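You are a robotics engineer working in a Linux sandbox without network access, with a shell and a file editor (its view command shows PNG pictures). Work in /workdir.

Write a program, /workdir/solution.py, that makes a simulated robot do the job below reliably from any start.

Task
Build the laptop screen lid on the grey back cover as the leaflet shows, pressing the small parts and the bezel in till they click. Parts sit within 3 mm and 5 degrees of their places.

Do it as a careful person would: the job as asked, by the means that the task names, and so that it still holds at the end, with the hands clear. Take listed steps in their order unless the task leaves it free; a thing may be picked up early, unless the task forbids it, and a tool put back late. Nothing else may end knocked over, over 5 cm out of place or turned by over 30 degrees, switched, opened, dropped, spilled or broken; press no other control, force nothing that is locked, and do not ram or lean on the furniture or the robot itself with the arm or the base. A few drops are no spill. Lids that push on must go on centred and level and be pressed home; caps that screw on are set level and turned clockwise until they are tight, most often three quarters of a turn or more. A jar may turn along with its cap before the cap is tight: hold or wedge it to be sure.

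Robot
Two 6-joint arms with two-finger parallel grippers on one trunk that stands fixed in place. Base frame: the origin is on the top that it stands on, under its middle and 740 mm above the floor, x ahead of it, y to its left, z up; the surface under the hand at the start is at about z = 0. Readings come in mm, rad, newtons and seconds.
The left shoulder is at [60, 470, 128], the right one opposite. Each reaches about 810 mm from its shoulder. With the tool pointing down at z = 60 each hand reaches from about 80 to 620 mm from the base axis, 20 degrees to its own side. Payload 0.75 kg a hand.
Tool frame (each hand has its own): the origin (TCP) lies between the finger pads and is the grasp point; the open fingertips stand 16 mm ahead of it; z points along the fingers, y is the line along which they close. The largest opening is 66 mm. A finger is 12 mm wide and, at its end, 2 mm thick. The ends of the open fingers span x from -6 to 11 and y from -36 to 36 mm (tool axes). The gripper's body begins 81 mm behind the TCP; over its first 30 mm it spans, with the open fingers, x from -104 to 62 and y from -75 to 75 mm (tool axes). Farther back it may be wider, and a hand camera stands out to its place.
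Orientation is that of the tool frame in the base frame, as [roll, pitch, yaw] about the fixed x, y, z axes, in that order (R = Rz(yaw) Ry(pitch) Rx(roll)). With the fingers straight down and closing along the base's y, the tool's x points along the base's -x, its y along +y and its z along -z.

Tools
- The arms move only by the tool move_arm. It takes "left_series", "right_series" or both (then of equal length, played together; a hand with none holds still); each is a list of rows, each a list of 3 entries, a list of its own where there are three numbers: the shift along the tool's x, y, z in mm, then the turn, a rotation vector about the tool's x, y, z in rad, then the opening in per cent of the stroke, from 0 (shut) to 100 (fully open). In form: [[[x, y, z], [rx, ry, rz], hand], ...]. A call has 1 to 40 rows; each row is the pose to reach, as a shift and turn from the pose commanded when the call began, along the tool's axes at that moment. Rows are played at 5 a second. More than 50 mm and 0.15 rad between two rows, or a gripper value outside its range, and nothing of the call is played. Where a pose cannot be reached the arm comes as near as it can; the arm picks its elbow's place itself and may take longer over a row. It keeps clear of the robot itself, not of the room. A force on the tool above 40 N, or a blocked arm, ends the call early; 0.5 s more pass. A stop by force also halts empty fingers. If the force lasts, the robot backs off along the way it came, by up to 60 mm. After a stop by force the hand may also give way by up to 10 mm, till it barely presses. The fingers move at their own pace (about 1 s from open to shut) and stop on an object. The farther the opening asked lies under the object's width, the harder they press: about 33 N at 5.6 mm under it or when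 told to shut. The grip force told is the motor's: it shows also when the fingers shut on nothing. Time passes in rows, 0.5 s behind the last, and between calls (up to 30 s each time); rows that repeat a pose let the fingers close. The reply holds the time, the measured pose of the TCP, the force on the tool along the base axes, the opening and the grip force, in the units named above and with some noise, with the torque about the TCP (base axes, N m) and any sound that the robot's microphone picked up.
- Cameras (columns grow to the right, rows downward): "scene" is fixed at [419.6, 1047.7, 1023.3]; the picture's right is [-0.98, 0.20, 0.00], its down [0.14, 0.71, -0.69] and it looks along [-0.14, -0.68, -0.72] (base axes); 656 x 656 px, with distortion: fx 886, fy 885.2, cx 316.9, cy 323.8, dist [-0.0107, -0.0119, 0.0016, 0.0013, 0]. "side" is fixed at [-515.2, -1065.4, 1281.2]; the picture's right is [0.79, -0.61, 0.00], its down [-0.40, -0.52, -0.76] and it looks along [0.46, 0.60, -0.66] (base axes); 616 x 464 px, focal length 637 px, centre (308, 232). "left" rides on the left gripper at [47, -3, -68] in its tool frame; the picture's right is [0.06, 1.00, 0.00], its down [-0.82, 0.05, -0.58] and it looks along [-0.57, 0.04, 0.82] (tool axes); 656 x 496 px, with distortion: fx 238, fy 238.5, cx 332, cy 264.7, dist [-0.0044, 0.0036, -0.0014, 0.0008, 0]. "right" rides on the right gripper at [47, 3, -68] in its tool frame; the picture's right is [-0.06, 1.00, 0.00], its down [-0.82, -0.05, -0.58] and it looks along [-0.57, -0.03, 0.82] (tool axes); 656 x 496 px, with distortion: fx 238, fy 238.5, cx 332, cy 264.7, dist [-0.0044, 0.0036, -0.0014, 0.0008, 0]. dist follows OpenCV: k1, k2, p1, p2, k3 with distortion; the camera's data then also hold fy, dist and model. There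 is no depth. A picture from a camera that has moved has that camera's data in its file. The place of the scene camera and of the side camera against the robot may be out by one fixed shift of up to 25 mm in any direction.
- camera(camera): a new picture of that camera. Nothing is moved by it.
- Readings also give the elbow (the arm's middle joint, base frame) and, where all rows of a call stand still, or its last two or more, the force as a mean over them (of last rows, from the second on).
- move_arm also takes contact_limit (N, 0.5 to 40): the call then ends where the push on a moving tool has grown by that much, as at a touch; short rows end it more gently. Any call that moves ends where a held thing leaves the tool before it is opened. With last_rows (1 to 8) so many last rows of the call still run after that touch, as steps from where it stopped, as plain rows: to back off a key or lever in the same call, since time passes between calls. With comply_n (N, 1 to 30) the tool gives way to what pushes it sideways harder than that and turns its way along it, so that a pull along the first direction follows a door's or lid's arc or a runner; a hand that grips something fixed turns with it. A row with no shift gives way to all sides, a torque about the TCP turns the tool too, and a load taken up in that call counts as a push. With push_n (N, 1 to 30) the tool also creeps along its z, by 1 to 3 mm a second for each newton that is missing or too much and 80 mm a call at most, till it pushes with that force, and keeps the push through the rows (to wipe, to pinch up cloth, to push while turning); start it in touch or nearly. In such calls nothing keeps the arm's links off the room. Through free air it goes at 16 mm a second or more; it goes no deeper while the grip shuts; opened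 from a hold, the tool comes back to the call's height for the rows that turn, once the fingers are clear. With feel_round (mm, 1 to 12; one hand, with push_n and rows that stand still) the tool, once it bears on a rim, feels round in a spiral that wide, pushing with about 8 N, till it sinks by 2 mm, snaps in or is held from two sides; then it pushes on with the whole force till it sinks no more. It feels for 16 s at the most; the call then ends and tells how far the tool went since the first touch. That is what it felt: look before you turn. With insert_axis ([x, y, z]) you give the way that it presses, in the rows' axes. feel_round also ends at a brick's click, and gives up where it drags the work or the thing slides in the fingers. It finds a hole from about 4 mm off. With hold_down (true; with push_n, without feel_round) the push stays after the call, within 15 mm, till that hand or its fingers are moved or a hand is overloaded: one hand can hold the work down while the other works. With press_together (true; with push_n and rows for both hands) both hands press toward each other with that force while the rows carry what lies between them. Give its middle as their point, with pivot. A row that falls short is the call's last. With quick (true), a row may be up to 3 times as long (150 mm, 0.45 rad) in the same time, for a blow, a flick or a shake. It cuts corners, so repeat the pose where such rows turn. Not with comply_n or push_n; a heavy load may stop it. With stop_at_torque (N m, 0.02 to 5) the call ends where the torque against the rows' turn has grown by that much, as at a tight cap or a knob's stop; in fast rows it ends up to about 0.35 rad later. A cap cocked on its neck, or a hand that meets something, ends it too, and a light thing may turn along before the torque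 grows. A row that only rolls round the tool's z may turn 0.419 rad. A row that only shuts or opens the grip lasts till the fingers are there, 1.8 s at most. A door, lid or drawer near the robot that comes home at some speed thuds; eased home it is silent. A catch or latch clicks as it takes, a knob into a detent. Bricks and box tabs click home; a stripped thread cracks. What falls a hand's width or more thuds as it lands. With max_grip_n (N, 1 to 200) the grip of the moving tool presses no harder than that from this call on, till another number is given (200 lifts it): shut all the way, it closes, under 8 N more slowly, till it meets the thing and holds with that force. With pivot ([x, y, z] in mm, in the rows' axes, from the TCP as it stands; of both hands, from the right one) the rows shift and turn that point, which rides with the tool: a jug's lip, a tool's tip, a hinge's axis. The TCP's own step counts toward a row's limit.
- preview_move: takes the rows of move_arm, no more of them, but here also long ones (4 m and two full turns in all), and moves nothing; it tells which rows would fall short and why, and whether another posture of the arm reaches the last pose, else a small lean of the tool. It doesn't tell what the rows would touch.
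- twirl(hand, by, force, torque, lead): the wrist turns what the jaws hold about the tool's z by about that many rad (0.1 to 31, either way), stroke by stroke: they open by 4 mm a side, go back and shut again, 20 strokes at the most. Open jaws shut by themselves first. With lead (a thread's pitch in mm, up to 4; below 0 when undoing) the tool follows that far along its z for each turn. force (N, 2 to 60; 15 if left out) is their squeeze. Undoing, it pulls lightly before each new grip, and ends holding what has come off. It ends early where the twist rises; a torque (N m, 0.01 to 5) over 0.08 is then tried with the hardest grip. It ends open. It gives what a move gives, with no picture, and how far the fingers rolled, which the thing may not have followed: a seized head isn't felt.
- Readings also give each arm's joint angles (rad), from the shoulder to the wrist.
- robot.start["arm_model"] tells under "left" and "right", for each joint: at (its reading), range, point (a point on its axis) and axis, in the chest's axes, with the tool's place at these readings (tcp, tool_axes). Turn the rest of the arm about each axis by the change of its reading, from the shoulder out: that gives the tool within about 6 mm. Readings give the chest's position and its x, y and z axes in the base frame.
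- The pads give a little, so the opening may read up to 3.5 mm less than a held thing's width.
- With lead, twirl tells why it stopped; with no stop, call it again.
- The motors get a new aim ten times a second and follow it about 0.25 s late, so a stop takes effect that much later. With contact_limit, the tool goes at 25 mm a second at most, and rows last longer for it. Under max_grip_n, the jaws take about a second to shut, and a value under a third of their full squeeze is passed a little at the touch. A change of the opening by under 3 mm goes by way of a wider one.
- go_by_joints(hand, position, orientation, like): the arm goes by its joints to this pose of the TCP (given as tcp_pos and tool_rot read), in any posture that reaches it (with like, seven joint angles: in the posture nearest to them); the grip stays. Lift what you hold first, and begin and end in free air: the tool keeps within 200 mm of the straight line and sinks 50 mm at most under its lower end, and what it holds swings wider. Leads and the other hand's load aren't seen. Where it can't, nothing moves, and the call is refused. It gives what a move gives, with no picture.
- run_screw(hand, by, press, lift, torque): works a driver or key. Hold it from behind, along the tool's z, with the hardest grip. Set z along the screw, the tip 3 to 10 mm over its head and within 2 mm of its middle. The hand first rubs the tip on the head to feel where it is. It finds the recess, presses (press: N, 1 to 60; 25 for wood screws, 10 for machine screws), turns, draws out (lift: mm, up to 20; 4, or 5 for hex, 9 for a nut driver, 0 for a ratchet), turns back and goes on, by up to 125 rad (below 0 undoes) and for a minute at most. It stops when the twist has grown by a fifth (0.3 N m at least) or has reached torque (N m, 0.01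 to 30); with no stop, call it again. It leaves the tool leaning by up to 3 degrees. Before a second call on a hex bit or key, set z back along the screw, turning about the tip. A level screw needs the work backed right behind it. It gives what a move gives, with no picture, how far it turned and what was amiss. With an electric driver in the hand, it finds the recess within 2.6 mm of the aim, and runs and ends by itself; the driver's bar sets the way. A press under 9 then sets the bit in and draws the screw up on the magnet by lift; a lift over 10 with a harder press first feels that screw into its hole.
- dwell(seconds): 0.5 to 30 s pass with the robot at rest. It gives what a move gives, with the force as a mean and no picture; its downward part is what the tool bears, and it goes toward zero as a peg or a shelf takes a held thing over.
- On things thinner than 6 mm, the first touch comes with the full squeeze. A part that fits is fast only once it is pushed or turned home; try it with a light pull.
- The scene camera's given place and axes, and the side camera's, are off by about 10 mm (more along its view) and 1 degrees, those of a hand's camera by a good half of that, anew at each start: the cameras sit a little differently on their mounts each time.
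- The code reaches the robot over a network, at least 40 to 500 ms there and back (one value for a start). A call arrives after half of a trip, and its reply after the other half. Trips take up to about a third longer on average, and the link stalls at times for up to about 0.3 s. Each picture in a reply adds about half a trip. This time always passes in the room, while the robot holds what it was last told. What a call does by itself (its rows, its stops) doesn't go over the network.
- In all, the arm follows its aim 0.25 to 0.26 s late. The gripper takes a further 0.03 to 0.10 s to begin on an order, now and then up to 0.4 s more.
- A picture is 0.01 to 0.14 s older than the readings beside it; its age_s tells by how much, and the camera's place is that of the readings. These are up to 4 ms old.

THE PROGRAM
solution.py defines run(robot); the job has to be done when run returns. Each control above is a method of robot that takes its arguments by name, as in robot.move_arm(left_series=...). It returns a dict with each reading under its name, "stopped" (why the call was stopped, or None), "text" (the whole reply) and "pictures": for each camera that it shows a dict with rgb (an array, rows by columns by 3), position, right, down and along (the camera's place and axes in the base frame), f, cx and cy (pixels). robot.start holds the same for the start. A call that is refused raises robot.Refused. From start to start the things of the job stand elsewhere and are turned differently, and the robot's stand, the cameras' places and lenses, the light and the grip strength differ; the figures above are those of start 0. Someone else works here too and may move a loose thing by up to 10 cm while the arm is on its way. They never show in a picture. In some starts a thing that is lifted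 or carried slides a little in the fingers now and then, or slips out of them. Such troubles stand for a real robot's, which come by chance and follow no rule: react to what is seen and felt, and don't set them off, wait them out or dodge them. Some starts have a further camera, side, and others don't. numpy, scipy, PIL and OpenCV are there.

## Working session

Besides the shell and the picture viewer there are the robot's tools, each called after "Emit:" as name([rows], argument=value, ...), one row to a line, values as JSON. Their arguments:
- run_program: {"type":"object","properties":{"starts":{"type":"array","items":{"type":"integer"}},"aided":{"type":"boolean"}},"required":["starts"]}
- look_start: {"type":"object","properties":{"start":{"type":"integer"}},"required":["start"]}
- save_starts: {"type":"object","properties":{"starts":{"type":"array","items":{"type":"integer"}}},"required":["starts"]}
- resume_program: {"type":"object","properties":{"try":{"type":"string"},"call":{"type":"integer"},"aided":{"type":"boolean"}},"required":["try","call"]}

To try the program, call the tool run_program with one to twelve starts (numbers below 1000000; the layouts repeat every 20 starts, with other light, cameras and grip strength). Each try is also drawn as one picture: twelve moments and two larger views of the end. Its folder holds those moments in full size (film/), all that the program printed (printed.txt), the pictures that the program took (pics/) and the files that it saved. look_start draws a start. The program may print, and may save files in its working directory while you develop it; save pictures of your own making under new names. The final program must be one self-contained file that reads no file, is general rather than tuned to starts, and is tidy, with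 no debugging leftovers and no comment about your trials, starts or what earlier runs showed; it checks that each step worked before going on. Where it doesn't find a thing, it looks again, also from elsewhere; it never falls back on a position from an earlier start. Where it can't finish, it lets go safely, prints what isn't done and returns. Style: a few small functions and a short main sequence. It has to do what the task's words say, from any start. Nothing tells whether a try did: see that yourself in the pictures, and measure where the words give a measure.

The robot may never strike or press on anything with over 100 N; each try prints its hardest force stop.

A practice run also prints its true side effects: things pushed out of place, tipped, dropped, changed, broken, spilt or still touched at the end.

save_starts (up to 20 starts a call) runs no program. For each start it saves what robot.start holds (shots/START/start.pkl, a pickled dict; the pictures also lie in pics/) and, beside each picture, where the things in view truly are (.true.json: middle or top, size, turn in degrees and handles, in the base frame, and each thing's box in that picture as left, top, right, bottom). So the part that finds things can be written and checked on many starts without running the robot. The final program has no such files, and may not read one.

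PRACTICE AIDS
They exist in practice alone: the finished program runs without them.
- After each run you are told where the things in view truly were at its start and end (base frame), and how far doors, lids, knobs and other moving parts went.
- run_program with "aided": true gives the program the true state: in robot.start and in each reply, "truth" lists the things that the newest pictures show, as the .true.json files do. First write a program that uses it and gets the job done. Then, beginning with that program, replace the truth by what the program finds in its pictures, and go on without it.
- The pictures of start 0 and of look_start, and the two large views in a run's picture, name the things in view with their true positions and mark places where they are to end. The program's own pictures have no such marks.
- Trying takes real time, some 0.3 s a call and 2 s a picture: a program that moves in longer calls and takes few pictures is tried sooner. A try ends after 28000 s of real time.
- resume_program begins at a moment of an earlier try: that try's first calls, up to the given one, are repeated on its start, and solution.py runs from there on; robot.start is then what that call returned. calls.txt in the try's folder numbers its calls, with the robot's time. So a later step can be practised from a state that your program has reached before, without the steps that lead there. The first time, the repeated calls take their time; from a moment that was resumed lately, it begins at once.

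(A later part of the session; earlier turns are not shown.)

```bash
cd /workdir && grep -E "== move|PRINT|ATTITUDE|STAGE|=====" runs/040_start11/out.txt | sed -n '/===== cap/,$p' | head -30 | cut -c1-200; echo ------; grep -E "== move|PRINT|ATTITUDE|STAGE|=====|SITS" runs/040_start18/out.txt | sed -n '/===== aerial/,$p' | head -70 | cut -c1-200
```

```text
[450 868s] ===== cap
[450 868s] == move cap left 7.2 grasp [  2.   -0.    7.1   0.   38.  180. ] from [ 93.   38.   -0.1   0.   -0.  119.9] to [ 214.7 -151.7    6.4   -0.    76.   119.9]
[463 891s] PRINT toppled cap drop 1
[465 894s] == move cap right 1.5 grasp [0.  0.  4.6 0.  0.  0. ] from [ 301.9 -155.    -0.1    0.     0.   146.5] to [201.9 -62.5  12.    0.    0.   -0.1]
[468 907s] ATTITUDE cap 0 [0.82, 0.58, 0.76]
[487 938s] ===== cap
[487 938s] == move cap right 1.6 grasp [0.  0.  4.6 0.  0.  0. ] from [ 188.8 -122.7   -0.5   -0.    -0.    16.9] to [142.9   0.    0.    0.    0.   29.9]
[489 942s] ATTITUDE cap 0 [0.81, 0.47, 0.75]
[502 965s] == move cap left 1.5 grasp [0.  0.  4.6 0.  0.  0. ] from [142.4  -1.1  -1.   -0.8   0.7  30. ] to [202.4 161.5  12.    0.    0.   -0.1]
[505 974s] ATTITUDE cap 0 [0.91, 0.75, 0.85]
[551 1044s] PRINT the cap does not go into its seat
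[559 1059s] == move cap left 1.5 grasp [0.  0.  4.6 0.  0.  0. ] from [143.8  -0.6   0.5   0.5  -0.5  30.1] to [202.4 161.5  12.    0.    0.   -0.1]
[561 1061s] ATTITUDE cap 2 [0.93, 0.78, 0.97]
[561 1061s] == move cap right 16.8 grasp [0.  0.  4.6 0.  0.  0. ] from [144.   -0.3   0.1  -0.    0.   30.4] to [ 218.4 -148.5    0.     0.     0.    -0.1]
[564 1072s] ATTITUDE cap 2 [0.82, 0.54, 0.86]
[580 1098s] == move cap right 4.6 grasp [  2.   -0.    7.1   0.   38.  180. ] from [ 216.4 -149.9    0.7   -1.     0.7    0. ] to [ 214.8 -148.5    6.4    0.    76.    -0.1]
[582 1105s] ATTITUDE cap 2 [0.49, 0.43, 0.53]
[596 1130s] == move cap right 4.7 grasp [  2.   -0.    7.1   0.   38.  180. ] from [ 217.7 -149.7    0.     0.     0.    -0.7] to [ 223.4 -154.1    3.3    0.    76.    -0.1]
[598 1135s] ATTITUDE cap 1 [0.39, 0.42, 0.33]
[598 1135s] PRINT the cap is not where it was seen
[604 1153s] == move cap right 7.4 grasp [  2.   -0.    7.1   0.   38.  180. ] from [ 217.6 -148.3    0.    -0.     0.    -0. ] to [ 229.  -159.6    3.3    0.    76.    -0.1]
[606 1161s] ATTITUDE cap 1 [0.27, 0.41, 0.21]
[606 1161s] PRINT the cap is not where it was seen
[612 1180s] == move cap right 18.8 grasp [0.  0.  4.6 0.  0.  0. ] from [413.1 -83.1   5.5   0.    0.    4.9] to [142.9   0.    0.    0.    0.   -0.1]
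[618 1190s] PRINT the fingers met something over the cap
[638 1222s] == move cap left 18.7 grasp [  0.    0.    4.6   0.    0.  180. ] from [415.5 177.    5.6   0.    0.  174.5] to [202.4 161.5  12.    0.    0.   -0.1]
[640 1230s] == move cap left 19.4 grasp [0.  0.  4.6 0.  0.  0. ] from [410.4 177.2   5.5   0.1   0.1 177.1] to [202.4 161.5  12.    0.    0.   -0.1]
[646 1243s] PRINT the fingers met something over the cap
[665 1275s] == move cap left 21.7 grasp [ -1.   0.   6.   0. -20. 180.] from [347.3 -90.3   9.4   0.    0.   87.3] to [202.4 161.5  12.    0.    0.   -0.1]
[671 1288s] PRINT the fingers met something over the cap
------
[137 356s] ===== aerial
[137 356s] == move aerial right 6.4 grasp [  2.   -0.    5.1   0.   38.  180. ] from [111.1  -4.6  -0.    0.    0.  134.6] to [ 306.  -204.5    4.6    0.    76.   149. ]
[153 392s] PRINT toppled aerial drop 1
[166 429s] == move aerial right 0.0 grasp [ 0.   0.   2.6  0.   0.  90. ] from [ 351.  -185.2   -0.1    0.    -0.    23.3] to [460.3 -81.1   9.    0.    0.  179. ]
[169 440s] ATTITUDE aerial 0 [0.72, 0.36, 0.45]
[192 485s] SITS aerial 0.66 [0.  0.  0.7 0.  0.  0. ]
[198 496s] ===== aerial
[198 496s] == move aerial right 4.7 grasp [ -0.    2.    5.1   0.   38.  -90. ] from [ 291.  -195.     0.4   -0.     0.   157.5] to [463.2  89.5   9.    0.    0.   -1. ]
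[200 502s] ATTITUDE aerial 0 [0.63, 0.38, 0.5]
[227 552s] SITS aerial 0.59 [0.  0.  0.7 0.  0.  0. ]
[258 614s] PRINT the aerial did not click
[263 627s] == move aerial left 5.7 grasp [ 0.   0.   2.6  0.   0.  90. ] from [463.2  89.5  10.1   0.    0.   -1. ] to [463.2  89.5   9.    0.    0.   -1. ]
[299 694s] SITS aerial 0.67 [0.  0.  0.7 0.  0.  0. ]
[327 745s] PRINT the aerial did not click
[327 745s] == move aerial left 4.6 grasp [ 0.   0.   2.6  0.   0.  90. ] from [463.2  89.5  10.1   0.    0.   -1. ] to [463.2  89.5   9.    0.    0.   -1. ]
[329 748s] == move aerial left 17.9 grasp [  0.    0.    2.6   0.    0.  -90. ] from [454.9  88.1   9.9  -0.1   0.1  -0.7] to [264.8 225.8   0.    0.    0.   29. ]
[331 757s] PRINT the aerial is not where it was seen
[355 806s] == move aerial left 16.1 grasp [ 0.   0.   2.6  0.   0.  90. ] from [316.7 312.3  -0.1   0.    0.  179.2] to [463.2  89.5   9.    0.    0.   -1. ]
[357 819s] ATTITUDE aerial 1 [1.03, 0.56, 0.97]
[357 819s] PRINT the aerial is not where it was seen
[381 871s] == move aerial left 16.9 grasp [  1.  -0.   4.   0.  20. 180.] from [316.4 347.5  -0.1  -0.    0.  178.6] to [463.2  89.5   9.    0.    0.   -1. ]
[383 884s] ATTITUDE aerial 1 [0.91, 0.61, 0.97]
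[383 884s] == move aerial left 31.5 grasp [  0.5  -0.    3.3   0.   10.  180. ] from [318.3 350.1  -0.1  -0.    0.  178. ] to [ 264.8  225.8    0.     0.     0.  -151. ]
[385 890s] ATTITUDE aerial 2 [1.02, 0.96, 1.06]
[385 890s] PRINT the aerial is not where it was seen
[409 940s] == move aerial left 18.8 grasp [ 0.   0.   2.6  0.   0.  90. ] from [317.  367.9  -0.    0.    0.  178.8] to [463.2  89.5   9.    0.    0.   -1. ]
[411 952s] ATTITUDE aerial 1 [0.93, 0.53, 0.97]
[411 952s] PRINT the aerial is not where it was seen
[415 963s] == move panel left 2.7 grasp [ 3.  85.3  7.   0.   0.   0. ] from [393.  602.9   1.3  -0.3   0.3  88.5] to [397.  605.8   0.    0.    0.   89. ]
[442 1019s] == move panel left 2.1 grasp [ 3.  85.3  7.   0.   0.   0. ] from [396.1 603.    1.   -0.3   0.   89. ] to [397.  605.8   0.    0.    0.   89. ]
[465 1066s] == move aerial left 19.1 grasp [0.  0.  2.6 0.  0.  0. ] from [326.7 517.8   0.2   0.    0.   90.2] to [463.2  89.5   9.    0.    0.  179. ]
[467 1074s] ATTITUDE aerial 1 [0.44, 0.37, 0.57]
[471 1084s] == move panel left 2.7 grasp [ 3.  85.3  7.   0.   0.   0. ] from [396.  604.2   1.4  -0.4   0.1  89. ] to [397.  605.8   0.    0.    0.   89. ]
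[497 1137s] == move panel left 2.7 grasp [ 3.  85.3  7.   0.   0.   0. ] from [396.3 603.5   1.2  -0.3   0.   88.8] to [397.  605.8   0.    0.    0.   89. ]
[523 1191s] == move panel left 2.7 grasp [ 3.  85.3  7.   0.   0.   0. ] from [396.6 604.9   1.1  -0.3  -0.1  88.7] to [397.  605.8   0.    0.    0.   89. ]
[550 1248s] == move panel left 2.7 grasp [ 3.  85.3  7.   0.   0.   0. ] from [396.3 602.    1.1  -0.3   0.   88.6] to [397.  605.8   0.    0.    0.   89. ]
[579 1306s] == move panel left 3.6 grasp [ 3.  85.3  7.   0.   0.   0. ] from [395.7 604.7   1.1  -0.3   0.1  88.5] to [397.  605.8   0.    0.    0.   89. ]
[606 1363s] == move panel left 3.6 grasp [ 3.  85.3  7.   0.   0.   0. ] from [395.4 603.6   1.1  -0.3  -0.   88.8] to [397.  605.8   0.    0.    0.   89. ]
[632 1418s] == move panel left 3.6 grasp [ 3.  85.3  7.   0.   0.   0. ] from [395.3 602.9   1.3  -0.3  -0.   88.9] to [397.  605.8   0.    0.    0.   89. ]
[659 1474s] == move panel left 2.7 grasp [ 3.  85.3  7.   0.   0.   0. ] from [396.3 603.5   1.1  -0.3  -0.   88.8] to [397.  605.8   0.    0.    0.   89. ]
[685 1529s] == move panel left 2.7 grasp [ 3.  85.3  7.   0.   0.   0. ] from [397.1 605.5   1.3  -0.3   0.   88.9] to [397.  605.8   0.    0.    0.   89. ]
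[713 1587s] == move panel left 2.7 grasp [ 3.  85.3  7.   0.   0.   0. ] from [396.5 604.8   1.   -0.3   0.   89. ] to [397.  605.8   0.    0.    0.   89. ]
[732 1620s] PRINT the aerial could not be fitted
[733 1624s] PRINT not fitted: aerial, microphone, webcam, catch, clip, clip, panel, bezel, cap, cap, bumper, bumper
```

```bash
cd /workdir && cat src/60_bench.py src/35_things.py
```

```text
# ---------------------------------------------------------------- what is known of the bench

LARGE = ('panel', 'bezel')


def overlap(one, other):
    """Whether two sightings claim the same room."""
    if norm(one.place - other.place) > 220:
        return False
    return any((a.gaps(carry(b.pose, small_stencil(b.kind, b.rolls)[0])) < 2).mean() > .25 or
               (a.kind == b.kind and norm(a.place - b.place) < 14) for a, b in ((one, other), (other, one)))


class Bench:
    """The two arms and the things round them. The nest, as it was first seen, fixes the frame for all."""

    def __init__(self, robot):
        self.sounds = []  # the snaps and pops heard with the present part
        self.arms = [Arm(robot, side, self.sounds) for side in SIDES]
        self.nest = self.move = self.hold = None
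        self.loose, self.built, self.scenery = [], [], []
        self.clues = []  # places worth a look when something is missing
        self.astray = set()  # the kinds of parts that got out of the fingers and may lie on top of others
        self.fallen = set()  # the kinds of parts that may have toppled
        self.failed = []  # the moves that went wrong with the present part
        self.misfits = 0  # how often the present part was let go in its seat to no avail
        self.pressings = 0  # how often it was then pressed in vain
        self.searches = 0  # how often the whole bench was searched for it in vain
        self.covered = {}  # for the panel and the bezel: their first place, and the points they have covered all along
        self.strange = np.zeros((0, 4))  # balls over things that are no part of the job

    def other(self, arm):
        return self.arms[arm is self.arms[0]]

    def clicks(self):
        """How many more parts hold than before: each snaps as it goes home, and pops if it comes out again."""
        return self.sounds.count('snap') - self.sounds.count('pop')

    def clicked(self):
        return self.clicks() > 0

    def sightings(self, *kinds):
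        return sorted((thing for thing in self.loose if thing.kind in kinds), key=lambda thing: -thing.clarity)

    def credible(self, kind):
        """The sightings that are clear enough to be tried again, after the moves that failed on them."""
        return [thing for thing in self.sightings(kind) if kind in LARGE or
                thing.clarity * .75 ** sum(norm(move.origin[:3, 3] - thing.place) < 15 for move in self.failed) >= 1]

    def attitudes(self, *kinds):
        """The (kind, rolls) in which these kinds may show. A bumper looks alike on all its sides."""
        return [(kind, rolls) for kind in kinds for rolls in range(3)
                if not rolls or (kind in self.fallen and kind in SMALL_PARTS and kind != 'bumper')]

    def things(self, but=None):
        return [thing for thing in [self.nest] + self.built + self.loose + self.scenery if thing not in (None, but)]

    def bodies(self):
        return self.things() + [(SHAPES['mat'], self.nest.pose)]

    def mast(self):
        return np.mean([arm.calibration.base() - arm.shoulder for arm in self.arms], 0) * [1, 1, 0]

    def pillars(self):
        bases = [base_balls(arm.calibration.base()) for arm in self.arms]
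        return np.vstack([carry_balls(pose(self.mast()), MAST_BALLS), self.strange] + bases)

    def is_over_lid(self, place):
        return self.nest.spans(place[None], 10)[0]

    def holds_place(self, places):
        """Whether things of the job can lie at these places."""
        beside_nest = abs(carry(inv(self.nest.pose), places)[..., :2] + [50, 0]) < [350, 580]
        clear = [norm((places - arm.calibration.base())[..., :2], axis=-1) > 118 for arm in self.arms]
        clear.append(norm((places - self.mast())[..., :2], axis=-1) > 50)
        return beside_nest.all(-1) & np.all(clear, 0) & (places[..., 0] > -30)

    def get_bearings(self, arm, view, joints, doubt=1., tries=1, least=(.5, 50)):
        """Where the tips were in the view, by the lid in it, or None. The arm's calibration learns from it."""
        tips, lid = view.camera @ inv(arm.mount), [self.nest] + self.built
        spread = spread_of(2, 1, .008, .008) * doubt ** 2
        fit = fit_bodies(view, lid, [body for body in self.bodies() if body not in lid], tips[:3, 3], spread, tries,
                         (20, 10, 5, 3) if doubt > 1 else (12, 6, 3))
        #> note_fix(self, arm, view, fit, tips)
        if fit.score < least[0] or fit.support < least[1]:
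            return None
        if fit.support > 140:
            arm.calibration.learn(joints, inv(fit.motion) @ tips, inv(inv(fit.spread) - .9 * inv(spread)))
        return inv(fit.motion) @ tips

    def look(self, arm, sure=False):
        """A new view from the hand, with the hand's pose put right by the lid. With sure, the lid has to show."""
        view = arm.view()
        if self.hold:
            self.hold.follow()
        least = (.3, 15) if sure else (.42, 50) if self.is_over_lid(arm.tips()[:3, 3]) else (.6, 100)
        tips = self.get_bearings(arm, view, arm.joints, 1, 3 if sure else 1, least)
        if tips is None and sure:
            tips = self.get_bearings(arm, view, arm.joints, 2, 12)
            if tips is None:
                raise Trouble('the lid does not show as it should')
        if tips is not None:
            arm.correct(tips)
            view.camera = tips @ arm.mount
        if self.hold:
            self.hold.follow()
        return view

    def measure(self, thing, views, tries):
        """Fits the thing to one view after the other, and tells the mean score."""
        scores = []
        for view in views:
            scores.append(thing.measure(view, self.bodies(), tries).score)
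            thing.loosen(np.diag([.3, 3, .7, .004, .002, .001]) ** 2, thing.place)  # a view along the lid tells little of y
        return np.mean(scores)

    def check_large(self, view):
        """Follows the loose panel and bezel in a view from near by, and forgets one that has gone from its place."""
        eye = view.camera[:3, 3]
        for thing in self.sightings(*LARGE):
            if thing.gaps(eye[None])[0] < 170 and view.shows(thing.points()).any():
                thing.loosen(spread_of(2.5, 1, .006, .006), eye)
                fit = thing.measure(view, self.bodies(), 3, least=.62)
                if 0 < fit.score < .3 and fit.support > 80 * fit.score:
                    self.forget(thing)

    def find_on_top(self, view, kind):
        """The things of a kind that lie on the lid, the panel or the bezel."""
        supports = [thing for thing in self.things() if thing.kind in LARGE + ('nest',)]
        hiding = [thing for thing in self.built if thing.kind not in LARGE] + [(SHAPES['tapes and pads'], self.nest.pose)]
        wanted = self.attitudes(kind) if self.searches else [(kind, 0)]  # the lid's ribs look like toppled parts
        return find_small(view, wanted, hiding, supports,
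                          lambda places: np.any([thing.spans(places, 8) for thing in supports], 0), supports)

    def confirm(self, thing, again):
        """Takes in a new sighting of a thing. On the lid that tells little of the height, so it only counts if it agrees."""
        alike = again.pose[:3, 0] @ thing.pose[:3, 0]
        reversed_ends = thing.kind in SMALL_PARTS and alike < 0
        if not self.is_over_lid(thing.place):
            thing.pose, thing.spread = again.pose @ flat(0, 0, 0, np.pi * reversed_ends), again.spread
        elif (-alike if reversed_ends else alike) < np.cos(rad(14)):
            return
        thing.clarity = max(thing.clarity, again.clarity)

    def notice(self, views):
        """Takes in the things that the views show. Of sightings that claim the same room, the clearest stays."""
        for kind in LARGE:
            if not any(thing.kind == kind for thing in self.things()):
                self.loose += find_large([view for view in views if view.camera[2, 3] > 160], kind, self.scenery)
        large = [thing for thing in self.things() if thing.kind in LARGE]
        hiding, fresh = [self.nest] + self.built + self.scenery + large, []
        kinds = [kind for kind in LOOKS if kind not in ORDER or kind in ORDER[len(self.built):]]
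        for view in views:
            fresh += find_small(view, self.attitudes(*kinds), hiding, large, self.holds_place)
            for kind in self.astray.intersection(kinds):
                fresh += self.find_on_top(view, kind)
        fresh.sort(key=lambda thing: -thing.clarity)
        for thing in self.sightings(*LOOKS):
            again = next((new for new in fresh if new.kind == thing.kind and overlap(new, thing)), None)
            if again:
                self.confirm(thing, again)
        kept = []
        for thing in sorted(self.sightings(*LOOKS) + fresh, key=lambda thing: -thing.clarity):
            if not any(overlap(thing, other) for other in kept):
                kept.append(thing)
        self.loose = self.sightings(*LARGE) + kept
        #> note_loose(self, views)

    def strike_off(self, thing):
        self.loose = [other for other in self.loose if other is not thing]

    def forget(self, thing):
        self.strike_off(thing)
        self.clues.append(thing.place)

    def clearance(self, arm, path):
        """How near the hand and its load come to anything along a path of joint angles."""
        riding, load = np.vstack([finger_balls(round(arm.opening))[::2], HAND_BALLS]), None
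        if self.hold and self.hold.arm is arm:
            load, points = self.hold.thing, self.hold.points(60)
            riding = np.vstack([riding, np.c_[points, .04 * norm(points, axis=1)]])
        other = self.other(arm)
        pillars, things = np.vstack([self.pillars(), carry_balls(other.tips(), HAND_BALLS)]), self.things(load)
        stations = [carry_balls(arm.tips(joints), riding) for joints in path]
        beside = [gap_to_balls(balls, pillars) for balls in stations]
        unavoidable = max(20 - min(beside[0], beside[-1]), 0) if load else 0
        return min([min(beside) + unavoidable] + [gap_to_bodies(balls, things) for balls in stations])

    def off_base(self, arm, tips):
        """That pose of the tips, drawn outward if their load would lie under or over the arm's base plate."""
        if not (self.hold and self.hold.arm is arm):
            return tips
        nearest = min((carry(tips, self.hold.points(1000)) - arm.calibration.base()) * [1, 1, 0], key=norm)
        return pose(nearest * max(135 / norm(nearest) - 1, 0)) @ tips

    def travel(self, arm, goal, pace=1.):
        """Takes the tips to the goal: up, round the shoulder as low as is safe, and down."""
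        arm.local = np.zeros(6)
        start, ways = arm.tips(), []
        ends = [self.off_base(arm, end) for end in (start, goal)]
        for height, radius in ((45, None), (65, None), (45, 380), (65, 380), (105, None), (105, 380), (170, 330)):
            first, last = (pose(UP * max(height - end[2, 3], 0)) @ end for end in ends)
            swing = arm.swing(first, last, radius)
            ways.append((self.clearance(arm, swing) - len(ways) / 2,
                         arm.line(start, ends[0], first) + swing + arm.line(last, ends[1], goal)))
            if ways[-1][0] > 16:
                break
        #> say('travel', arm.side, showp(goal), np.round([way[0] for way in ways]), 'off', [round(norm((a - b)[:3, 3])) for a, b in zip(ends, (start, goal))])
        arm.follow(max(ways, key=lambda way: way[0])[1], pace)

    def park(self, arm):
        rest = arm.outward(215, 0, 200)
        if norm(arm.tips()[:3, 3] - rest[:3, 3]) > 60:
            self.travel(arm, rest @ flat(0, 0, 0, np.clip(-arm.joints[5], -1.6, 1.6)))

    def go(self, arm, goal, pace=1.):
        self.park(self.other(arm))
        self.travel(arm, goal, pace)
# ---------------------------------------------------------------- the things of the job

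BEIGE, GREY, FOIL, FOAM, MAT = (180, 175, 170), (80, 80, 92), (170, 170, 175), (45, 45, 50), (75, 110, 145)
BLACK, SILVER, CREAM = (35, 35, 38), (160, 160, 165), (190, 185, 170)
SATIN, GLASS = (62, 62, 68), (44, 44, 48)  # black, but glossy: either may show brighter than the other
COPPER, GOLD, RED, PINK = (205, 125, 60), (170, 135, 50), (175, 45, 45), (205, 85, 125)
GREEN, BLUE, WHITE = (35, 95, 65), (30, 80, 150), (205, 205, 210)
STEEL = (-2, -2, -2)  # mirrors its surroundings, so it may show in any colour
FLOOR = 9.  # the inside of the cover, above the table
BOTH = (1, -1)

ORDER = ('left hinge', 'right hinge', 'aerial', 'aerial', 'microphone', 'webcam', 'catch', 'clip', 'clip',
         'panel', 'bezel', 'cap', 'cap', 'bumper', 'bumper')
# length, width, height and the seats (x, y, z) on the cover
SMALL_PARTS = {
    'aerial': (36, 9, 6, [(91.4, 85.3, FLOOR), (91.4, -85.3, FLOOR)]),
    'microphone': (16, 9, 6, [(91.4, 46.1, FLOOR)]),
    'webcam': (54, 9, 6, [(91.4, 0, FLOOR)]),
    'catch': (12, 9, 6, [(91.4, -46.1, FLOOR)]),
    'clip': (18, 12, 7, [(-88.6, 55, FLOOR), (-88.6, -55, FLOOR)]),
    'cap': (30, 13, 8, [(-110.7, 112, FLOOR + 3), (-110.7, -112, FLOOR + 3)]),
    'bumper': (16, 7, 8, [(90, 126, FLOOR + 5), (90, -126, FLOOR + 5)]),
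}


def cover_boxes():
    def raised(x0, x1, y0, y1, height, colour=GREY):
        return x0, x1, y0, y1, FLOOR, FLOOR + height, colour
    boxes = [(-102.5, 102.5, -145, 145, 5.7, FLOOR, GREY), raised(-50, 60, -85, 85, .2, FOIL),
             raised(99.5, 102.5, -145, 145, 2), raised(-102.5, -99.5, -104, 104, 2)]
    for s in BOTH:
        boxes += [raised(x, x + 12, s * 91, s * 102, 1.2, COPPER) for x in (-30, 30)]
        boxes += [raised(x, x + 24.8, s * 107.6, s * 128.4, 1.6, FOAM) for x in (-67.3, 47.7)]
        boxes += [raised(-89.9, -87.3, s * y - 1.3, s * y + 1.3, 5, GOLD) for y in (100.2, 124.2)]
        boxes += [raised(-102.5, 102.5, s * 142, s * 145, 2), raised(-102.5, -99.5, s * 120, s * 145, 2),
                  raised(82.8, 84.8, s * 105, s * 119, 5.2), raised(-76.4, -77.8, s * 71, s * 85, 5.2),
                  raised(30, 54, s * 134.6, s * 137, 5.2)]
    for length, width, _, seats in SMALL_PARTS.values():
        a, b = width / 2 + 1.35, length / 2 + 1.35
        for (x, y, z), s in itertools.product(seats, BOTH):
            if z == FLOOR:
                boxes += [raised(x + s * a, x + s * (a + .7), y - b + 1, y + b - 1, 1.9),
                          raised(x - a + 1, x + a - 1, y + s * b, y + s * (b + .7), 1.9)]
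    return boxes


def nest_shape():
    """The nest with the cover in it. The slopes from its fences down to the cover show no edges."""
    boxes, slopes = [(-113.2, 113.2, -155.7, 155.7, .7, 5.7, BEIGE)], []
    for s in BOTH:
        boxes += [(s * 104.7, s * 109.5, -65.2, 65.2, 5.7, 9.5, BEIGE), (-46.3, 46.3, s * 147.2, s * 151.9, 5.7, 9.5, BEIGE)]
        slopes += [(s * 102.5, s * 104.7, -65.2, 65.2, 5.7, 9.4, GREY), (-46.3, 46.3, s * 145, s * 147.2, 5.7, 9.4, GREY)]
    return Shape(boxes + cover_boxes(), 3.5, rounded=slopes)


def hinge_shape(s):
    """The left (s = 1) or right hinge, with its origin between the two holes."""
    return Shape([(-7.9, 7.9, -s * 19.8, s * 27.8, 0, 1.7, STEEL), (-18, -7.9, -6, 6, 0, 1, STEEL),
                  (-36, -23, -11, 11, 0, .8, STEEL), (7.9, 105.5, s * 24, s * 27.8, 0, 5.2, STEEL)], 1.5,
                 rounded=[(-25, -16, -13, 13, .5, 8.5, STEEL)], rings=[(0, 12, 1.7, 2.4), (0, -12, 1.7, 2.4)])


def panel_shape():
    return Shape([(-79, 79, -134, 134, 0, 2.9, SILVER), (-69.3, 76.3, -131, 131, 2.9, 3, GLASS),
                  (-79, -69.3, -110.5, 110.5, 2.9, 3, CREAM)]
                 + [(-9, 15, s * 84.5, s * 86.1, 3, 22, BLUE) for s in BOTH], 2.5)


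def bezel_shape():
    plates, skirts = [(-101, -69.8, -143.5, 143.5), (75.8, 101, -117.7, 117.7)], []
    for s in BOTH:
        plates += [(-69.8, 75.8, s * 128.8, s * 143.5), (75.8, 101, s * 134.3, s * 143.5),
                   (75.8, 86.1, s * 117.7, s * 134.3), (93.8, 101, s * 117.7, s * 134.3)]
        skirts += [(s * 101, s * 102.5, -145, 145), (-101, 101, s * 143.5, s * 145)]
    pockets = [(86.1, 93.8, s * 117.7, s * 134.3, 5.5, 6, GREY) for s in BOTH]
    return Shape([(*plate, 8.5, 9, SATIN) for plate in plates] + [(*skirt, 2.6, 9, SATIN) for skirt in skirts], 2.5,
                 rounded=pockets)


def small_shape(kind, colour, *marks, rings=()):
    """A small part, with marks (x0, x1, y0, y1, colour) on its top. Its rounded edges make it look a little smaller."""
    length, width, height = np.subtract(SMALL_PARTS[kind][:3], (.4, .4, .2))
    return Shape([(-width / 2, width / 2, -length / 2, length / 2, .2, height, colour)]
                 + [(*mark[:4], height, height + .05, mark[4]) for mark in marks], rings=rings)


SHAPES = {
    'nest': nest_shape(),
    'tapes and pads': Shape([box for box in cover_boxes() if box[6] in (COPPER, FOAM)], 3.5),
    'left hinge': hinge_shape(1), 'right hinge': hinge_shape(-1), 'panel': panel_shape(), 'bezel': bezel_shape(),
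    'hinge leaf': Shape([(-36, -28, -11, 11, 0, .8, STEEL)], 1.5),
    'aerial': small_shape('aerial', BLACK, (-3.8, 3.8, -16.7, 16.7, COPPER)),
    'webcam': small_shape('webcam', GREEN, (-3, 3, 10, 22, FOIL), (-3, 3, -22, -10, FOIL), (-4, 4, -4, 4, FOAM)),
    'microphone': small_shape('microphone', PINK, rings=[(0, 0, 5.8, 1.5)]), 'catch': small_shape('catch', GOLD),
    'clip': small_shape('clip', WHITE), 'cap': small_shape('cap', BLACK), 'bumper': small_shape('bumper', RED),
    'long bar': Shape([(-7.5, 7.5, -110, 110, 0, 12, BEIGE)], 2.5),
    'short bar': Shape([(-7.5, 7.5, -60, 60, 0, 12, BEIGE)], 2.5),
    'leaflet': Shape([(0, 328, -210, 210, -3, 0, WHITE)], 6),
    'mat': Shape([(-140, 140, -200, 200, -1, 0, MAT)], 100),
}


@functools.lru_cache(None)
def shape_of(kind, rolls):
    """A thing's shape. A small part that lies on a long side (rolls = 1) or upside down (2) shows as a plain block."""
    shape = SHAPES[kind]
    across, length, up = shape.size[::-1 if rolls == 1 else 1]
    return Shape([(-across / 2, across / 2, -length / 2, length / 2, .2, up + .2, shape.colours[0])]) if rolls else shape
```

```bash
cd /workdir && sed -n '/===== panel/,/===== bezel/p' runs/040_start3/out.txt | grep -vE " loose |^$" | cut -c1-210 | head -120
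```

```text
[388 782s] ===== panel
[388 782s] == move panel left 0.4 grasp [  3.5  85.3   7.7   0.   10.  180. ] from [341.7 451.1   0.1  -0.   -0.   32.2] to [359.  -96.   12.    0.    0.    2.1]
[388 782s] travel right [ 275.  -470.   200.     0.     0.   -91.7] [30.] off [0, 0]
[389 786s] travel left [ 299.2  525.1   47.7    0.    10.  -147.8] [29.] off [0, 0]
[391 792s]  see panel 391 0.71/295 [-1.8 -0.4 -0.2  0.   0.1 -0.3] [  4.3 547.   -0.1   0.    0.1  29.8]
[391 792s]  see panel 391 0.71/297 [ 0.   0.   0.  -0.   0.1 -0. ] [  4.3 547.   -0.1   0.1   0.1  29.7]
[393 795s]  see panel 393 0.80/159 [-0.3 -0.6  0.3 -0.1 -0.1  0.1] [  4.  546.4   0.2  -0.1   0.1  29.9]
[395 797s] at grasp [ 0.3 -0.1  0.5  0.2 -0.5  0.1] bias [-0.4 -1.1 -0.1  0.6  1.  -1.5]
[396 798s] width 1.1
[398 801s]  see panel 398 0.76/164 [-0.2  0.  -1.6  1.1  0.2 -0. ] [  2.3 546.6  25.4   1.1  -0.   29.5]
[398 801s]  TRUE panel [  4. 547.  22.   0.   0.  29.] tilt 1 [22.0, 51.0] est-true [-1.7 -0.4  3.4] cover [array([0., 0.])]
[398 801s] travel left [ 359.4  -10.6   44.2    1.     9.1 -177.8] [-9. -1. -8. -5. 20.] off [0, 0]
[400 811s] side view 90 15 True 56
[400 811s] travel right [ 357.9 -270.1   61.9   -0.    15.   -87.9] [56.] off [0, 0]
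[402 814s]  fix left 402 0.84/39 [ 0.1 -0.2 -0.1 -0.  -0.1 -0. ]
[403 814s]  fix right 403 0.57/360 [ 0.8  0.5 -0.2  0.2  0.2  0.3]
[403 814s]  see panel 402 0.55/114 [-0.1 -0.5  3.4 -2.4 -2.8 -0.6] [-1.3  1.  37.5 -1.8 -2.6 -0.9]
[403 814s]  see panel 403 0.32/121 [-1.  -0.5 -2.1 -0.1 -0.7  0.7] [-1.3  1.  37.5 -1.8 -2.6 -0.9]
[403 814s]  see panel 402 0.80/164 [-0.6  1.2 -4.1  2.8 -3.2 -1. ] [-1.7  2.7 30.   3.4 -3.1 -1.4]
[403 814s]  see panel 403 0.52/204 [ 2.5 -0.1  0.1 -0.6 -0.4  1.3] [ 0.8  2.4 30.1  2.8 -3.5 -0.1]
[403 814s] SLID 0.44 0.66 [-1.2 -1.  -4.2 -2.1  3.6 -0.1]
[403 814s]  TRUE panel [ 1.  2. 24.  0.  0.  1.] tilt 2 [24.0, 54.0] est-true [-0.2  0.4  6.1] cover [array([0., 0.])]
[407 821s]  fix left 407 0.71/136 [ 1.3 -0.9  0.3  0.2  0.   0. ]
[408 821s]  fix right 408 0.58/411 [ 0.1 -0.2  0.2  0.  -0.   0.1]
[408 821s]  see panel 407 0.67/140 [-2.1  0.1  0.7  0.4 -1.1 -0.9] [ 3.  -1.7 20.8  0.5 -1.7 -0.9]
[408 821s]  see panel 408 0.55/235 [ 1.2  0.8 -1.2  0.   0.1  0.7] [ 4.2 -1.  19.6  0.5 -1.6 -0.1]
[408 821s]  TRUE panel [ 5. -1. 11.  0.  0.  1.] tilt 3 [11.0, 45.0] est-true [-0.8  0.   8.6] cover [array([0., 0.])]
[408 821s] miss [-1.2  0.9 -5.1 -0.6  1.5  0.1]
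[412 825s]  fix left 412 0.73/124 [-0.5 -0.   0.6  0.1 -0.4 -0.3]
[413 825s]  fix right 413 0.55/414 [-0.3  0.1  0.1 -0.  -0.1 -0. ]
[413 825s]  see panel 412 0.67/133 [-1.2 -1.   3.1 -1.2 -2.3 -1. ] [ 1.  -1.5 23.6 -1.2 -3.1 -1.4]
[413 825s]  see panel 413 0.58/239 [ 1.   1.  -2.1  0.4  0.5  0.4] [ 2.  -0.5 21.5 -0.8 -2.6 -0.9]
[413 825s]  TRUE panel [ 3.  0. 11.  0.  0.  0.] tilt 3 [11.0, 48.0] est-true [-1.  -0.5 10.5] cover [array([0., 0.])]
[413 825s] miss [ 1.   0.6 -7.   0.7  2.6  1. ]
[417 830s]  fix left 417 0.80/126 [ 0.8 -0.3  0.3 -0.   0.2  0.1]
[418 830s]  fix right 418 0.56/400 [ 0.8 -0.1  0.   0.1  0.3  0. ]
[418 830s]  see panel 417 0.66/136 [ 0.9 -1.5  2.7 -1.1 -1.9  0.6] [ 5.5 -2.5 23.3 -1.4 -2.6  0.9]
[418 830s]  see panel 418 0.80/331 [ 0.7  1.5 -0.7  0.3  0.9 -0. ] [ 6.3 -1.  22.6 -1.1 -1.7  0.9]
[418 830s]  TRUE panel [ 5. -1. 11.  0.  0.  1.] tilt 2 [11.0, 45.0] est-true [ 1.3 -0.  11.6] cover [array([0., 0.])]
[418 830s] miss [-3.3  0.9 -8.1  1.   1.7 -0.9]
[420 832s]  fix left 420 0.78/133 [-0.5 -0.1  0.2 -0.  -0.3 -0.1]
[421 832s]  fix right 421 0.56/380 [ 0.  -0.   0.1  0.   0.  -0. ]
[421 832s]  see panel 420 0.71/141 [-0.8 -0.6  0.2  1.  -0.8 -1.2] [ 2.3 -1.3 21.5  0.9 -1.9 -1.3]
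[421 832s]  see panel 421 0.51/217 [ 0.1  0.9 -2.7  0.4  0.2  0.6] [ 2.5 -0.3 18.8  1.3 -1.7 -0.7]
[421 832s]  TRUE panel [ 3.  0. 11.  0.  0.  0.] tilt 2 [11.0, 42.0] est-true [-0.5 -0.3  7.8] cover [array([0., 0.])]
[421 832s] miss [ 0.5  0.3 -4.3 -1.4  1.7  0.7]
[427 839s]  fix left 427 0.79/120 [ 0.4 -0.1  0.1 -0.   0.   0. ]
[428 839s]  fix right 428 0.57/384 [ 0.2  0.1  0.2 -0.   0.   0. ]
[428 839s]  see panel 427 0.63/128 [ 1.2 -1.4  2.1 -0.8 -3.1  0.5] [ 5.  -1.8 21.9 -1.2 -3.4  0.5]
[428 839s]  see panel 428 0.80/331 [ 0.8  1.3 -0.3  0.1  0.4  0.3] [ 5.8 -0.5 21.6 -1.1 -3.   0.8]
[428 839s]  TRUE panel [ 4.  0. 11.  0.  0.  1.] tilt 2 [11.0, 42.0] est-true [ 1.8 -0.5 10.6] cover [array([0., 1.])]
[428 839s] miss [-2.8  0.4 -7.1  1.   3.  -0.8]
[433 845s]  fix left 433 0.80/111 [ 0.2 -0.1  0.3  0.  -0.  -0.2]
[434 845s]  fix right 434 0.55/370 [ 0.2 -0.   0.   0.1  0.1 -0. ]
[434 845s]  see panel 433 0.61/125 [-0.2 -1.   1.1  0.6 -2.7 -0.7] [ 3.  -1.5 22.5 -0.1 -3.3 -1. ]
[434 845s]  see panel 434 0.54/229 [-1.4  1.5 -3.1  0.7  0.6  0.2] [ 1.6  0.1 19.3  0.6 -2.7 -0.9]
[434 845s]  TRUE panel [ 1.  0. 11.  0.  0.  0.] tilt 2 [11.0, 42.0] est-true [0.6 0.1 8.3] cover [array([0., 1.])]
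[434 845s] miss [ 1.4 -0.  -4.8 -0.7  2.7  0.8]
[434 845s] PRINT the panel could not be lined up
[435 848s] travel left [ 297.9  522.1   27.     3.7   -3.8 -147.4] [-7.  1.  2.  6. 23.] off [0, 0]
[439 861s] press 0 [-1.8 -0.4  4.  -0.3  1.1 -0.3] [-5.9, -1.6, 15.4] 1.3
[440 863s] press 2 [-1.9 -0.5  4.2 -0.3  1.2 -0.4] [-2.2, 0.1, 7.0] 1.3
[444 868s]  fix left 444 0.56/118 [ 0.4  0.3 -0.1 -0.1  0.1  0.2]
[444 868s]  see panel 444 0.88/222 [ 2.4 -0.6 -4.6  0.4 -1.1  0.6] [  4.5 545.4  -0.3   0.1   0.2  30.2]
[444 868s] travel right [ 275.  -470.   200.     0.     0.   -91.7] [56.] off [0, 0]
[445 871s] travel left [320.1 446.8 206.2  -0.    0.   -4.3] [36.] off [0, 0]
[447 876s]  fix left 447 0.61/40 [-0.  0. -0.  0.  0.  0.]
[447 876s]  see panel 447 0.92/674 [ 1.   0.2 -0.2 -0.  -0.2 -0. ] [  5.6 545.5  -0.5  -0.    0.1  30.2]
[447 876s] travel left [338.1 429.2 206.2   0.    0.   70.3] [189.] off [0, 0]
[449 880s]  see panel 449 0.95/660 [ 0.   0.9 -0.1  0.  -0.2  0.2] [  5.7 546.4  -0.7  -0.1  -0.1  30.3]
[449 880s]   large panel 447 0.91 672 [341.2 449.2  -0.4  -0.1  -0.2  32.3]
[449 880s]   large panel 447 0.64 440 [ 347.3  452.6   -0.6   -0.2   -0.4 -147.8]
[449 880s]   large panel 449 0.95 660 [341.2 450.2  -0.6  -0.2  -0.3  32.5]
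[449 880s]   large panel 449 0.65 434 [ 347.   453.7   -0.9    0.1    0.2 -147.3]
[449 880s]   large panel 449 0.46 196 [ 378.   738.     3.9    1.4   -0.4 -178.5]
[449 880s]   large panel 449 0.47 202 [369.9 740.5   1.3  -1.1  -0.6   1.6]
[449 880s]   large panel 447 0.42 248 [394.  698.2   4.3   0.1   7.3  92.2]
[449 880s]   large panel 447 0.41 288 [394.7 682.8   9.5  -3.9  -0.2 -87.6]
[449 880s]   large panel 449 0.95 661 [341.2 450.2  -0.7  -0.1  -0.3  32.5]
[449 880s]   large panel 449 0.65 433 [ 347.   453.7   -1.     0.     0.1 -147.3]
[449 880s]   large panel 447 0.92 674 [341.2 449.3  -0.5  -0.2  -0.2  32.3]
[449 880s]   large panel 447 0.64 444 [ 347.2  452.7   -0.7   -0.1   -0.3 -147.8]
[449 880s] == move panel left 0.7 grasp [  3.5  85.3   7.7   0.  -10.    0. ] from [341.2 450.2  -0.6  -0.2  -0.3  32.5] to [359.  -96.   12.    0.    0.    2.1]
[449 880s] travel left [298.3 524.   46.8  -0.2 -10.3  32.5] [29.] off [0, 0]
[451 888s]  see panel 451 0.91/142 [-0.1 -1.   0.7 -0.1  0.1 -0.2] [  5.5 545.5   0.   -0.2  -0.2  30.1]
[451 888s]  see panel 451 0.91/143 [-0.2 -0.1  0.1 -0.  -0.  -0.1] [  5.3 545.4   0.1  -0.3  -0.2  30. ]
[454 892s]  see panel 454 0.85/109 [-0.3 -0.1  0.2  0.1  0.  -0.2] [  4.9 545.3   0.3  -0.2  -0.2  29.8]
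[454 892s] at grasp [ 0.4  0.5  0.6  0.3 -0.3  0. ] bias [ 0.1 -0.  -0.2  0.4 -0.1 -1.1]
[455 894s] width 1.1
[457 896s]  see panel 457 0.91/70 [-0.1  0.2 -0.9  0.5  0.7 -0.1] [  3.7 545.2  26.3   0.5   0.5  29.9]
[457 896s]  TRUE panel [  4. 545.  22.   0.   0.  30.] tilt 1 [22.0, 50.0] est-true [-0.3  0.2  4.3] cover []
[457 896s] travel left [358.6 -10.8  44.   -0.8  -9.9   2.3] [-9. -2. -8. -5. 20.] off [0, 0]
[459 906s] side view 90 15 True 56
[459 906s] travel right [ 357.9 -270.1   61.9   -0.    15.   -87.9] [56.] off [0, 0]
[461 909s]  fix left 461 0.95/29 [-0.   0.1  0.   0.  -0.   0. ]
[462 909s]  fix right 462 0.58/362 [ 0.2  0.3 -0.1  0.2  0.2  0.1]
[462 909s]  see panel 461 0.80/67 [-3.2 -0.4  5.  -4.4  0.7  0.5] [-2.6 -0.2 37.1 -3.9  1.1  0.3]
[462 909s]  see panel 462 0.43/154 [-2.5 -2.4  1.1 -0.2 -0.6 -0.4] [-5.2 -2.5 38.1 -4.1  0.5 -0.1]
[462 909s]  TRUE panel [ 0.  0. 19.  0.  0.  0.] tilt 1 [19.0, 49.0] est-true [-5.2 -2.5 19.1] cover [array([0., 1.])]
[464 913s]   TEXT heard: pop
[470 919s]  fix left 470 0.88/125 [-0.4  0.5 -0.3  0.  -0.   0.1]
[471 919s]  fix right 471 0.65/434 [ 0.3  0.6  0.6  0.1 -0.1  0.1]
[471 919s]  see panel 470 0.82/73 [-3.4  0.7  3.5 -2.7 -0.9 -1. ] [-1.4 -0.9 24.3 -3.4 -1.5 -0.8]
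[471 919s]  see panel 471 0.57/230 [ 0.5  0.2 -2.1  0.9 -0.3  0.1] [-0.9 -0.7 22.2 -2.5 -1.8 -0.7]
[471 919s]  TRUE panel [ 6.  0. 11.  0.  0. -1.] tilt 1 [11.0, 38.0] est-true [-6.9 -0.7 11.2] cover [array([0., 0.])]
[471 919s] miss [ 3.9  0.9 -7.7  2.5  1.9  0.7]
[478 927s]  fix left 478 0.54/77 [-1.   0.7 -0.7 -0.3  0.  -0.1]
[479 927s]  fix right 479 0.64/404 [-0.1  0.5  0.4 -0.1  0.2 -0.3]
[479 927s]  see panel 478 0.77/68 [-1.  -0.1  1.3 -0.8 -0.1 -1.1] [-0.6 -0.5 24.3 -1.5 -0.5 -1.3]
[479 927s]  see panel 479 0.56/228 [ 0.6  0.2 -1.7  0.7 -0.4 -0.2] [ 0.  -0.3 22.6 -0.8 -0.9 -1.5]
[479 927s]  TRUE panel [ 7.  0. 11.  0.  0. -1.] tilt 1 [11.0, 40.0] est-true [-7.  -0.3 11.6] cover [array([ 1., -1.])]
[479 927s] miss [ 3.   0.4 -8.1  0.8  1.   1.5]
[486 935s]  fix left 486 0.71/102 [ 0.8  0.7 -0.1 -0.3 -0.1 -0.2]
[487 935s]  fix right 487 0.65/418 [-0.2  0.   0.2 -0.1 -0.1 -0. ]
[487 935s]  see panel 486 0.72/65 [ 0.2 -0.2  2.1 -1.4 -0.2 -0.6] [ 1.5 -0.  22.2 -2.1 -0.5 -1. ]
[487 935s]  see panel 487 0.58/241 [-1.5 -0.7 -0.9  0.4 -0.7 -0.5] [-0.1 -0.7 21.3 -1.7 -1.2 -1.4]
[487 935s]  TRUE panel [ 6.  0. 11.  0.  0. -1.] tilt 1 [11.0, 39.0] est-true [-6.1 -0.7 10.3] cover [array([ 1., -1.])]
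[487 935s] miss [ 3.1  0.8 -6.8  1.6  1.3  1.4]
[494 943s]  fix left 494 0.76/112 [ 0.   0.3 -0.2 -0.2 -0.  -0.1]
[495 943s]  fix right 495 0.65/435 [-0.3 -0.1 -0.  -0.  -0.1 -0. ]
```

```bash
cd /workdir && cat src/70_plan.py; cat dev/last.py | head -30
```

```text
# ---------------------------------------------------------------- planning a move

Move = collections.namedtuple('Move', 'cost arm thing grasp width opening origin goal')
HOVER = 40.  # how high over a thing the hand stops to look at it
STEEPEST = 38  # the degrees by which the hand may lean
ROOMS = ((6, 0), (4, 1.5))  # how far each finger may stand off a thing before it grips, and the cost of that


def level_grasps(kind, rolls):
    """The ways to hold a thing: the tips' pose in its frame, its width there and a cost."""
    if kind == 'hinge leaf':
        return [(flat(-37, 0, -2.5, np.pi), 22, 0), (flat(-38, 0, -2.5), 22, 3)]
    if 'hinge' in kind:
        return [(flat(-20.5, 0, 2.5, np.pi), 26, 0), (flat(-20.5, 0, 2.5), 26, 1)]
    if kind == 'panel':
        return [(flat(3, s * 85.3, 7, yaw), 2, 0) for s in BOTH for yaw in (0, np.pi)]
    if kind == 'bezel':
        return [(flat(-86, 0, 6, s * np.pi / 2), 33, 0) for s in BOTH]
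    length, width, height, _ = SMALL_PARTS[kind]
    width = height if rolls == 1 else width
    height -= 4.2 if kind == 'bumper' else 3.4
    by_the_ends = [(flat(0, 0, height, yaw), length, 1.5 if kind == 'cap' else 3) for yaw in (0, np.pi)]
    return by_the_ends + [(flat(0, 0, height, s * np.pi / 2), width, 0) for s in BOTH if kind != 'cap']


def grasps(thing):
    """The level grasps, and the same with the hand leaning, which reaches farther."""
    leans = [0, 10, -10, 20, -20, 30, -30, STEEPEST] + [-STEEPEST] * bool(thing.rolls)
    for (grasp, width, cost), lean in itertools.product(level_grasps(thing.kind, thing.rolls), leans):
        leaning = grasp @ pose((-3 * rad(lean), 0, 4 * abs(np.sin(rad(lean)))), rot_y(rad(lean)))
        yield leaning, width, cost + (lean / (22 if lean > 0 else 15)) ** 2


def reach_cost(arm, tips):
    if tilt_of(tips) > rad(45) or not all(arm.reaches(pose(UP * height) @ tips, .05) for height in (0, HOVER)):
        return np.inf
    joints = arm.joints_for(tips)
    return 6 * max(LOWEST[2] + .5 - joints[2], 0) + 3 * max(abs(joints[5]) - 2.6, 0)


def tipping_cost(bench, part, spot, tipping):
    """How hard it is to tip the part on that spot. A folded arm would bring the leaning hand against itself."""
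    return min(sum(reach_cost(arm, tips) + 25 * max(arm.joints_for(tips)[2] - 2.3, 0)
                   for tips in (spot @ grasp, spot @ tipping @ grasp))
               for arm, (grasp, _, _) in itertools.product(bench.arms, grasps(part)) if tilt_of(tipping @ grasp) < rad(45))


def crowding_cost(bench, arm, tips, opening, things):
    """A cost that grows as the fingers and the hand come near the things and the robot's own mast and feet."""
    fingers, hand = carry_balls(tips, finger_balls(round(opening))), carry_balls(tips, HAND_BALLS)
    pillars = bench.pillars()
    near = min(gap_to_bodies(fingers, things), gap_to_balls(fingers, pillars) - 4)
    far = min(gap_to_bodies(hand, set(things + bench.built)), gap_to_balls(hand, pillars),
              gap_to_balls(hand, base_balls(arm.calibration.base())) / 3,
              gap_to_balls(link_balls(arm.shoulder, arm.joints_for(tips)), MAST_BALLS))
    return (max(6 - near, 0) / 2) ** 2 + (max(20 - far, 0) / 6) ** 2


def hovers_over(arm, tips):
    return norm(difference(pose(UP * HOVER) @ tips, arm.tips()) * [1, 1, 1, 50, 50, 50]) < 22


def plan_move(bench, thing, goals, hovering=None):
    """The cheapest way to take the thing to one of the (pose, cost) goals, or None. An arm that hovers there keeps the job."""
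    best = Move(40, *[None] * 7)
    for arm, (grasp, width, cost) in itertools.product([hovering] if hovering else bench.arms, grasps(thing)):
        cost += reach_cost(arm, thing.pose @ grasp) + (arm is hovering and not hovers_over(arm, thing.pose @ grasp))
        for move in bench.failed:
            likeness = move.grasp[:3, 1] @ grasp[:3, 1]
            cost += 1.5 * (move.arm is arm and likeness > .9) + 1.2 * (abs(likeness) > .9 and thing.kind in SMALL_PARTS)
        if cost >= best.cost:
            continue
        cost, opening = min((cost + extra + crowding_cost(bench, arm, thing.pose @ grasp, width + 2 * room, bench.things(thing)),
                             width + 2 * room) for room, extra in ROOMS)
        for goal, goal_cost in goals:
            if cost + goal_cost < best.cost and cost + goal_cost + reach_cost(arm, goal @ grasp) < best.cost:
                total = cost + goal_cost + reach_cost(arm, goal @ grasp)
                total += crowding_cost(bench, arm, goal @ grasp, width, bench.scenery)
                best = min(best, Move(total, arm, thing, grasp, width, opening, thing.pose, goal), key=lambda move: move.cost)
    return best if best.arm else None


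def thing_on_top(bench, thing, move):
    """The loose panel or bezel, if it lies over the thing or leaves the fingers no room."""
    for large in bench.sightings(*LARGE):
        if large is not thing and (thing.kind not in LARGE or large.place[2] > thing.place[2]):
            if large.gaps(thing.points(100)).min() < 2:
                return large
            if move and thing.kind not in LARGE:
                if gap_to_bodies(carry_balls(thing.pose @ move.grasp, finger_balls(move.opening)), [large]) < 2:
                    return large
    return None


def spots_aside(bench, thing, centre, span, keep_off):
    """(pose, cost) goals round the centre where the thing keeps off the others and off the (points, weight) given."""
    pillars = bench.pillars()
    feet = [carry(flat(x, y, 0, angle), (radius, 0, 0)) for x, y, _, radius in pillars[pillars[:, 2] < 1]
            for angle in np.arange(0, 6.2, 1.05) if norm((x, y) - centre[:2]) < 400]
    lid = carry(bench.nest.pose, np.mgrid[-128:113:8j, -155:155:12j, 0:1].reshape(3, -1).T)
    groups = keep_off + [(np.vstack([lid] + feet + [other.points(100) for other in bench.scenery]), 30)]
    groups += [(other.points(60 if other.kind in LARGE else 12), 10 if other.kind in LARGE else 2)
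               for other in bench.loose if other is not thing and not ('bar' in other.kind and thing.kind == 'bezel')]
    near = 1.5 * span + norm(thing.shape.size) / 2 + 30
    groups = [(points[norm((points - centre)[:, :2], axis=1) < near], weight) for points, weight in groups]
    points, weights = zip(*[group for group in groups if len(group[0])])
    starts, points = np.cumsum([0] + [len(group) for group in points[:-1]]), np.vstack(points)
    spots = []
    for yaw in yaw_of(bench.nest.pose) + rad(np.arange(0, 360, 30)):
        turned = []
        for shift in itertools.product(np.linspace(-span, span, 19), repeat=2):
            spot = Thing(thing.kind, flat(*(centre[:2] + shift), centre[2], yaw))
            crowding = np.maximum(1 - np.minimum.reduceat(spot.gaps(points), starts) / 28, 0) ** 2
            turned.append((spot.pose, crowding @ weights + norm(shift) / 150 + abs(wrap(yaw - yaw_of(thing.pose))) / 3))
        spots += sorted(turned, key=lambda spot: spot[1])[:4]
    return spots
"usage: last.py cols scale RUN:idx[:side] ... (idx from the end, per side) -> view/v.png"
import sys,glob,cv2,numpy as np
cols,k=int(sys.argv[1]),float(sys.argv[2]);ims=[]
for a in sys.argv[3:]:
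    run,i,*side=a.split(':');fs=sorted(glob.glob(f'runs/{run}/pics/*_{side[0] if side else "*"}.png'),key=lambda f:int(f.split('/')[-1].split('_')[0]))
    f=fs[int(i)] if int(i)<0 else [f for f in fs if int(f.split('/')[-1].split('_')[0])>=int(i)][0]
    im=cv2.imread(f);im=(255*(im/255)**.65).astype('u1');im=cv2.resize(im,(int(656*k),int(496*k)),interpolation=cv2.INTER_AREA)
    cv2.putText(im,run[9:]+' '+f.split('/')[-1][:-4],(4,16),0,.5,(0,255,255),1);ims.append(im)
ims+=[ims[0]*0]*(-len(ims)%cols)
cv2.imwrite('view/v.png',np.vstack([np.hstack(ims[i:i+cols]) for i in range(0,len(ims),cols)]))
```

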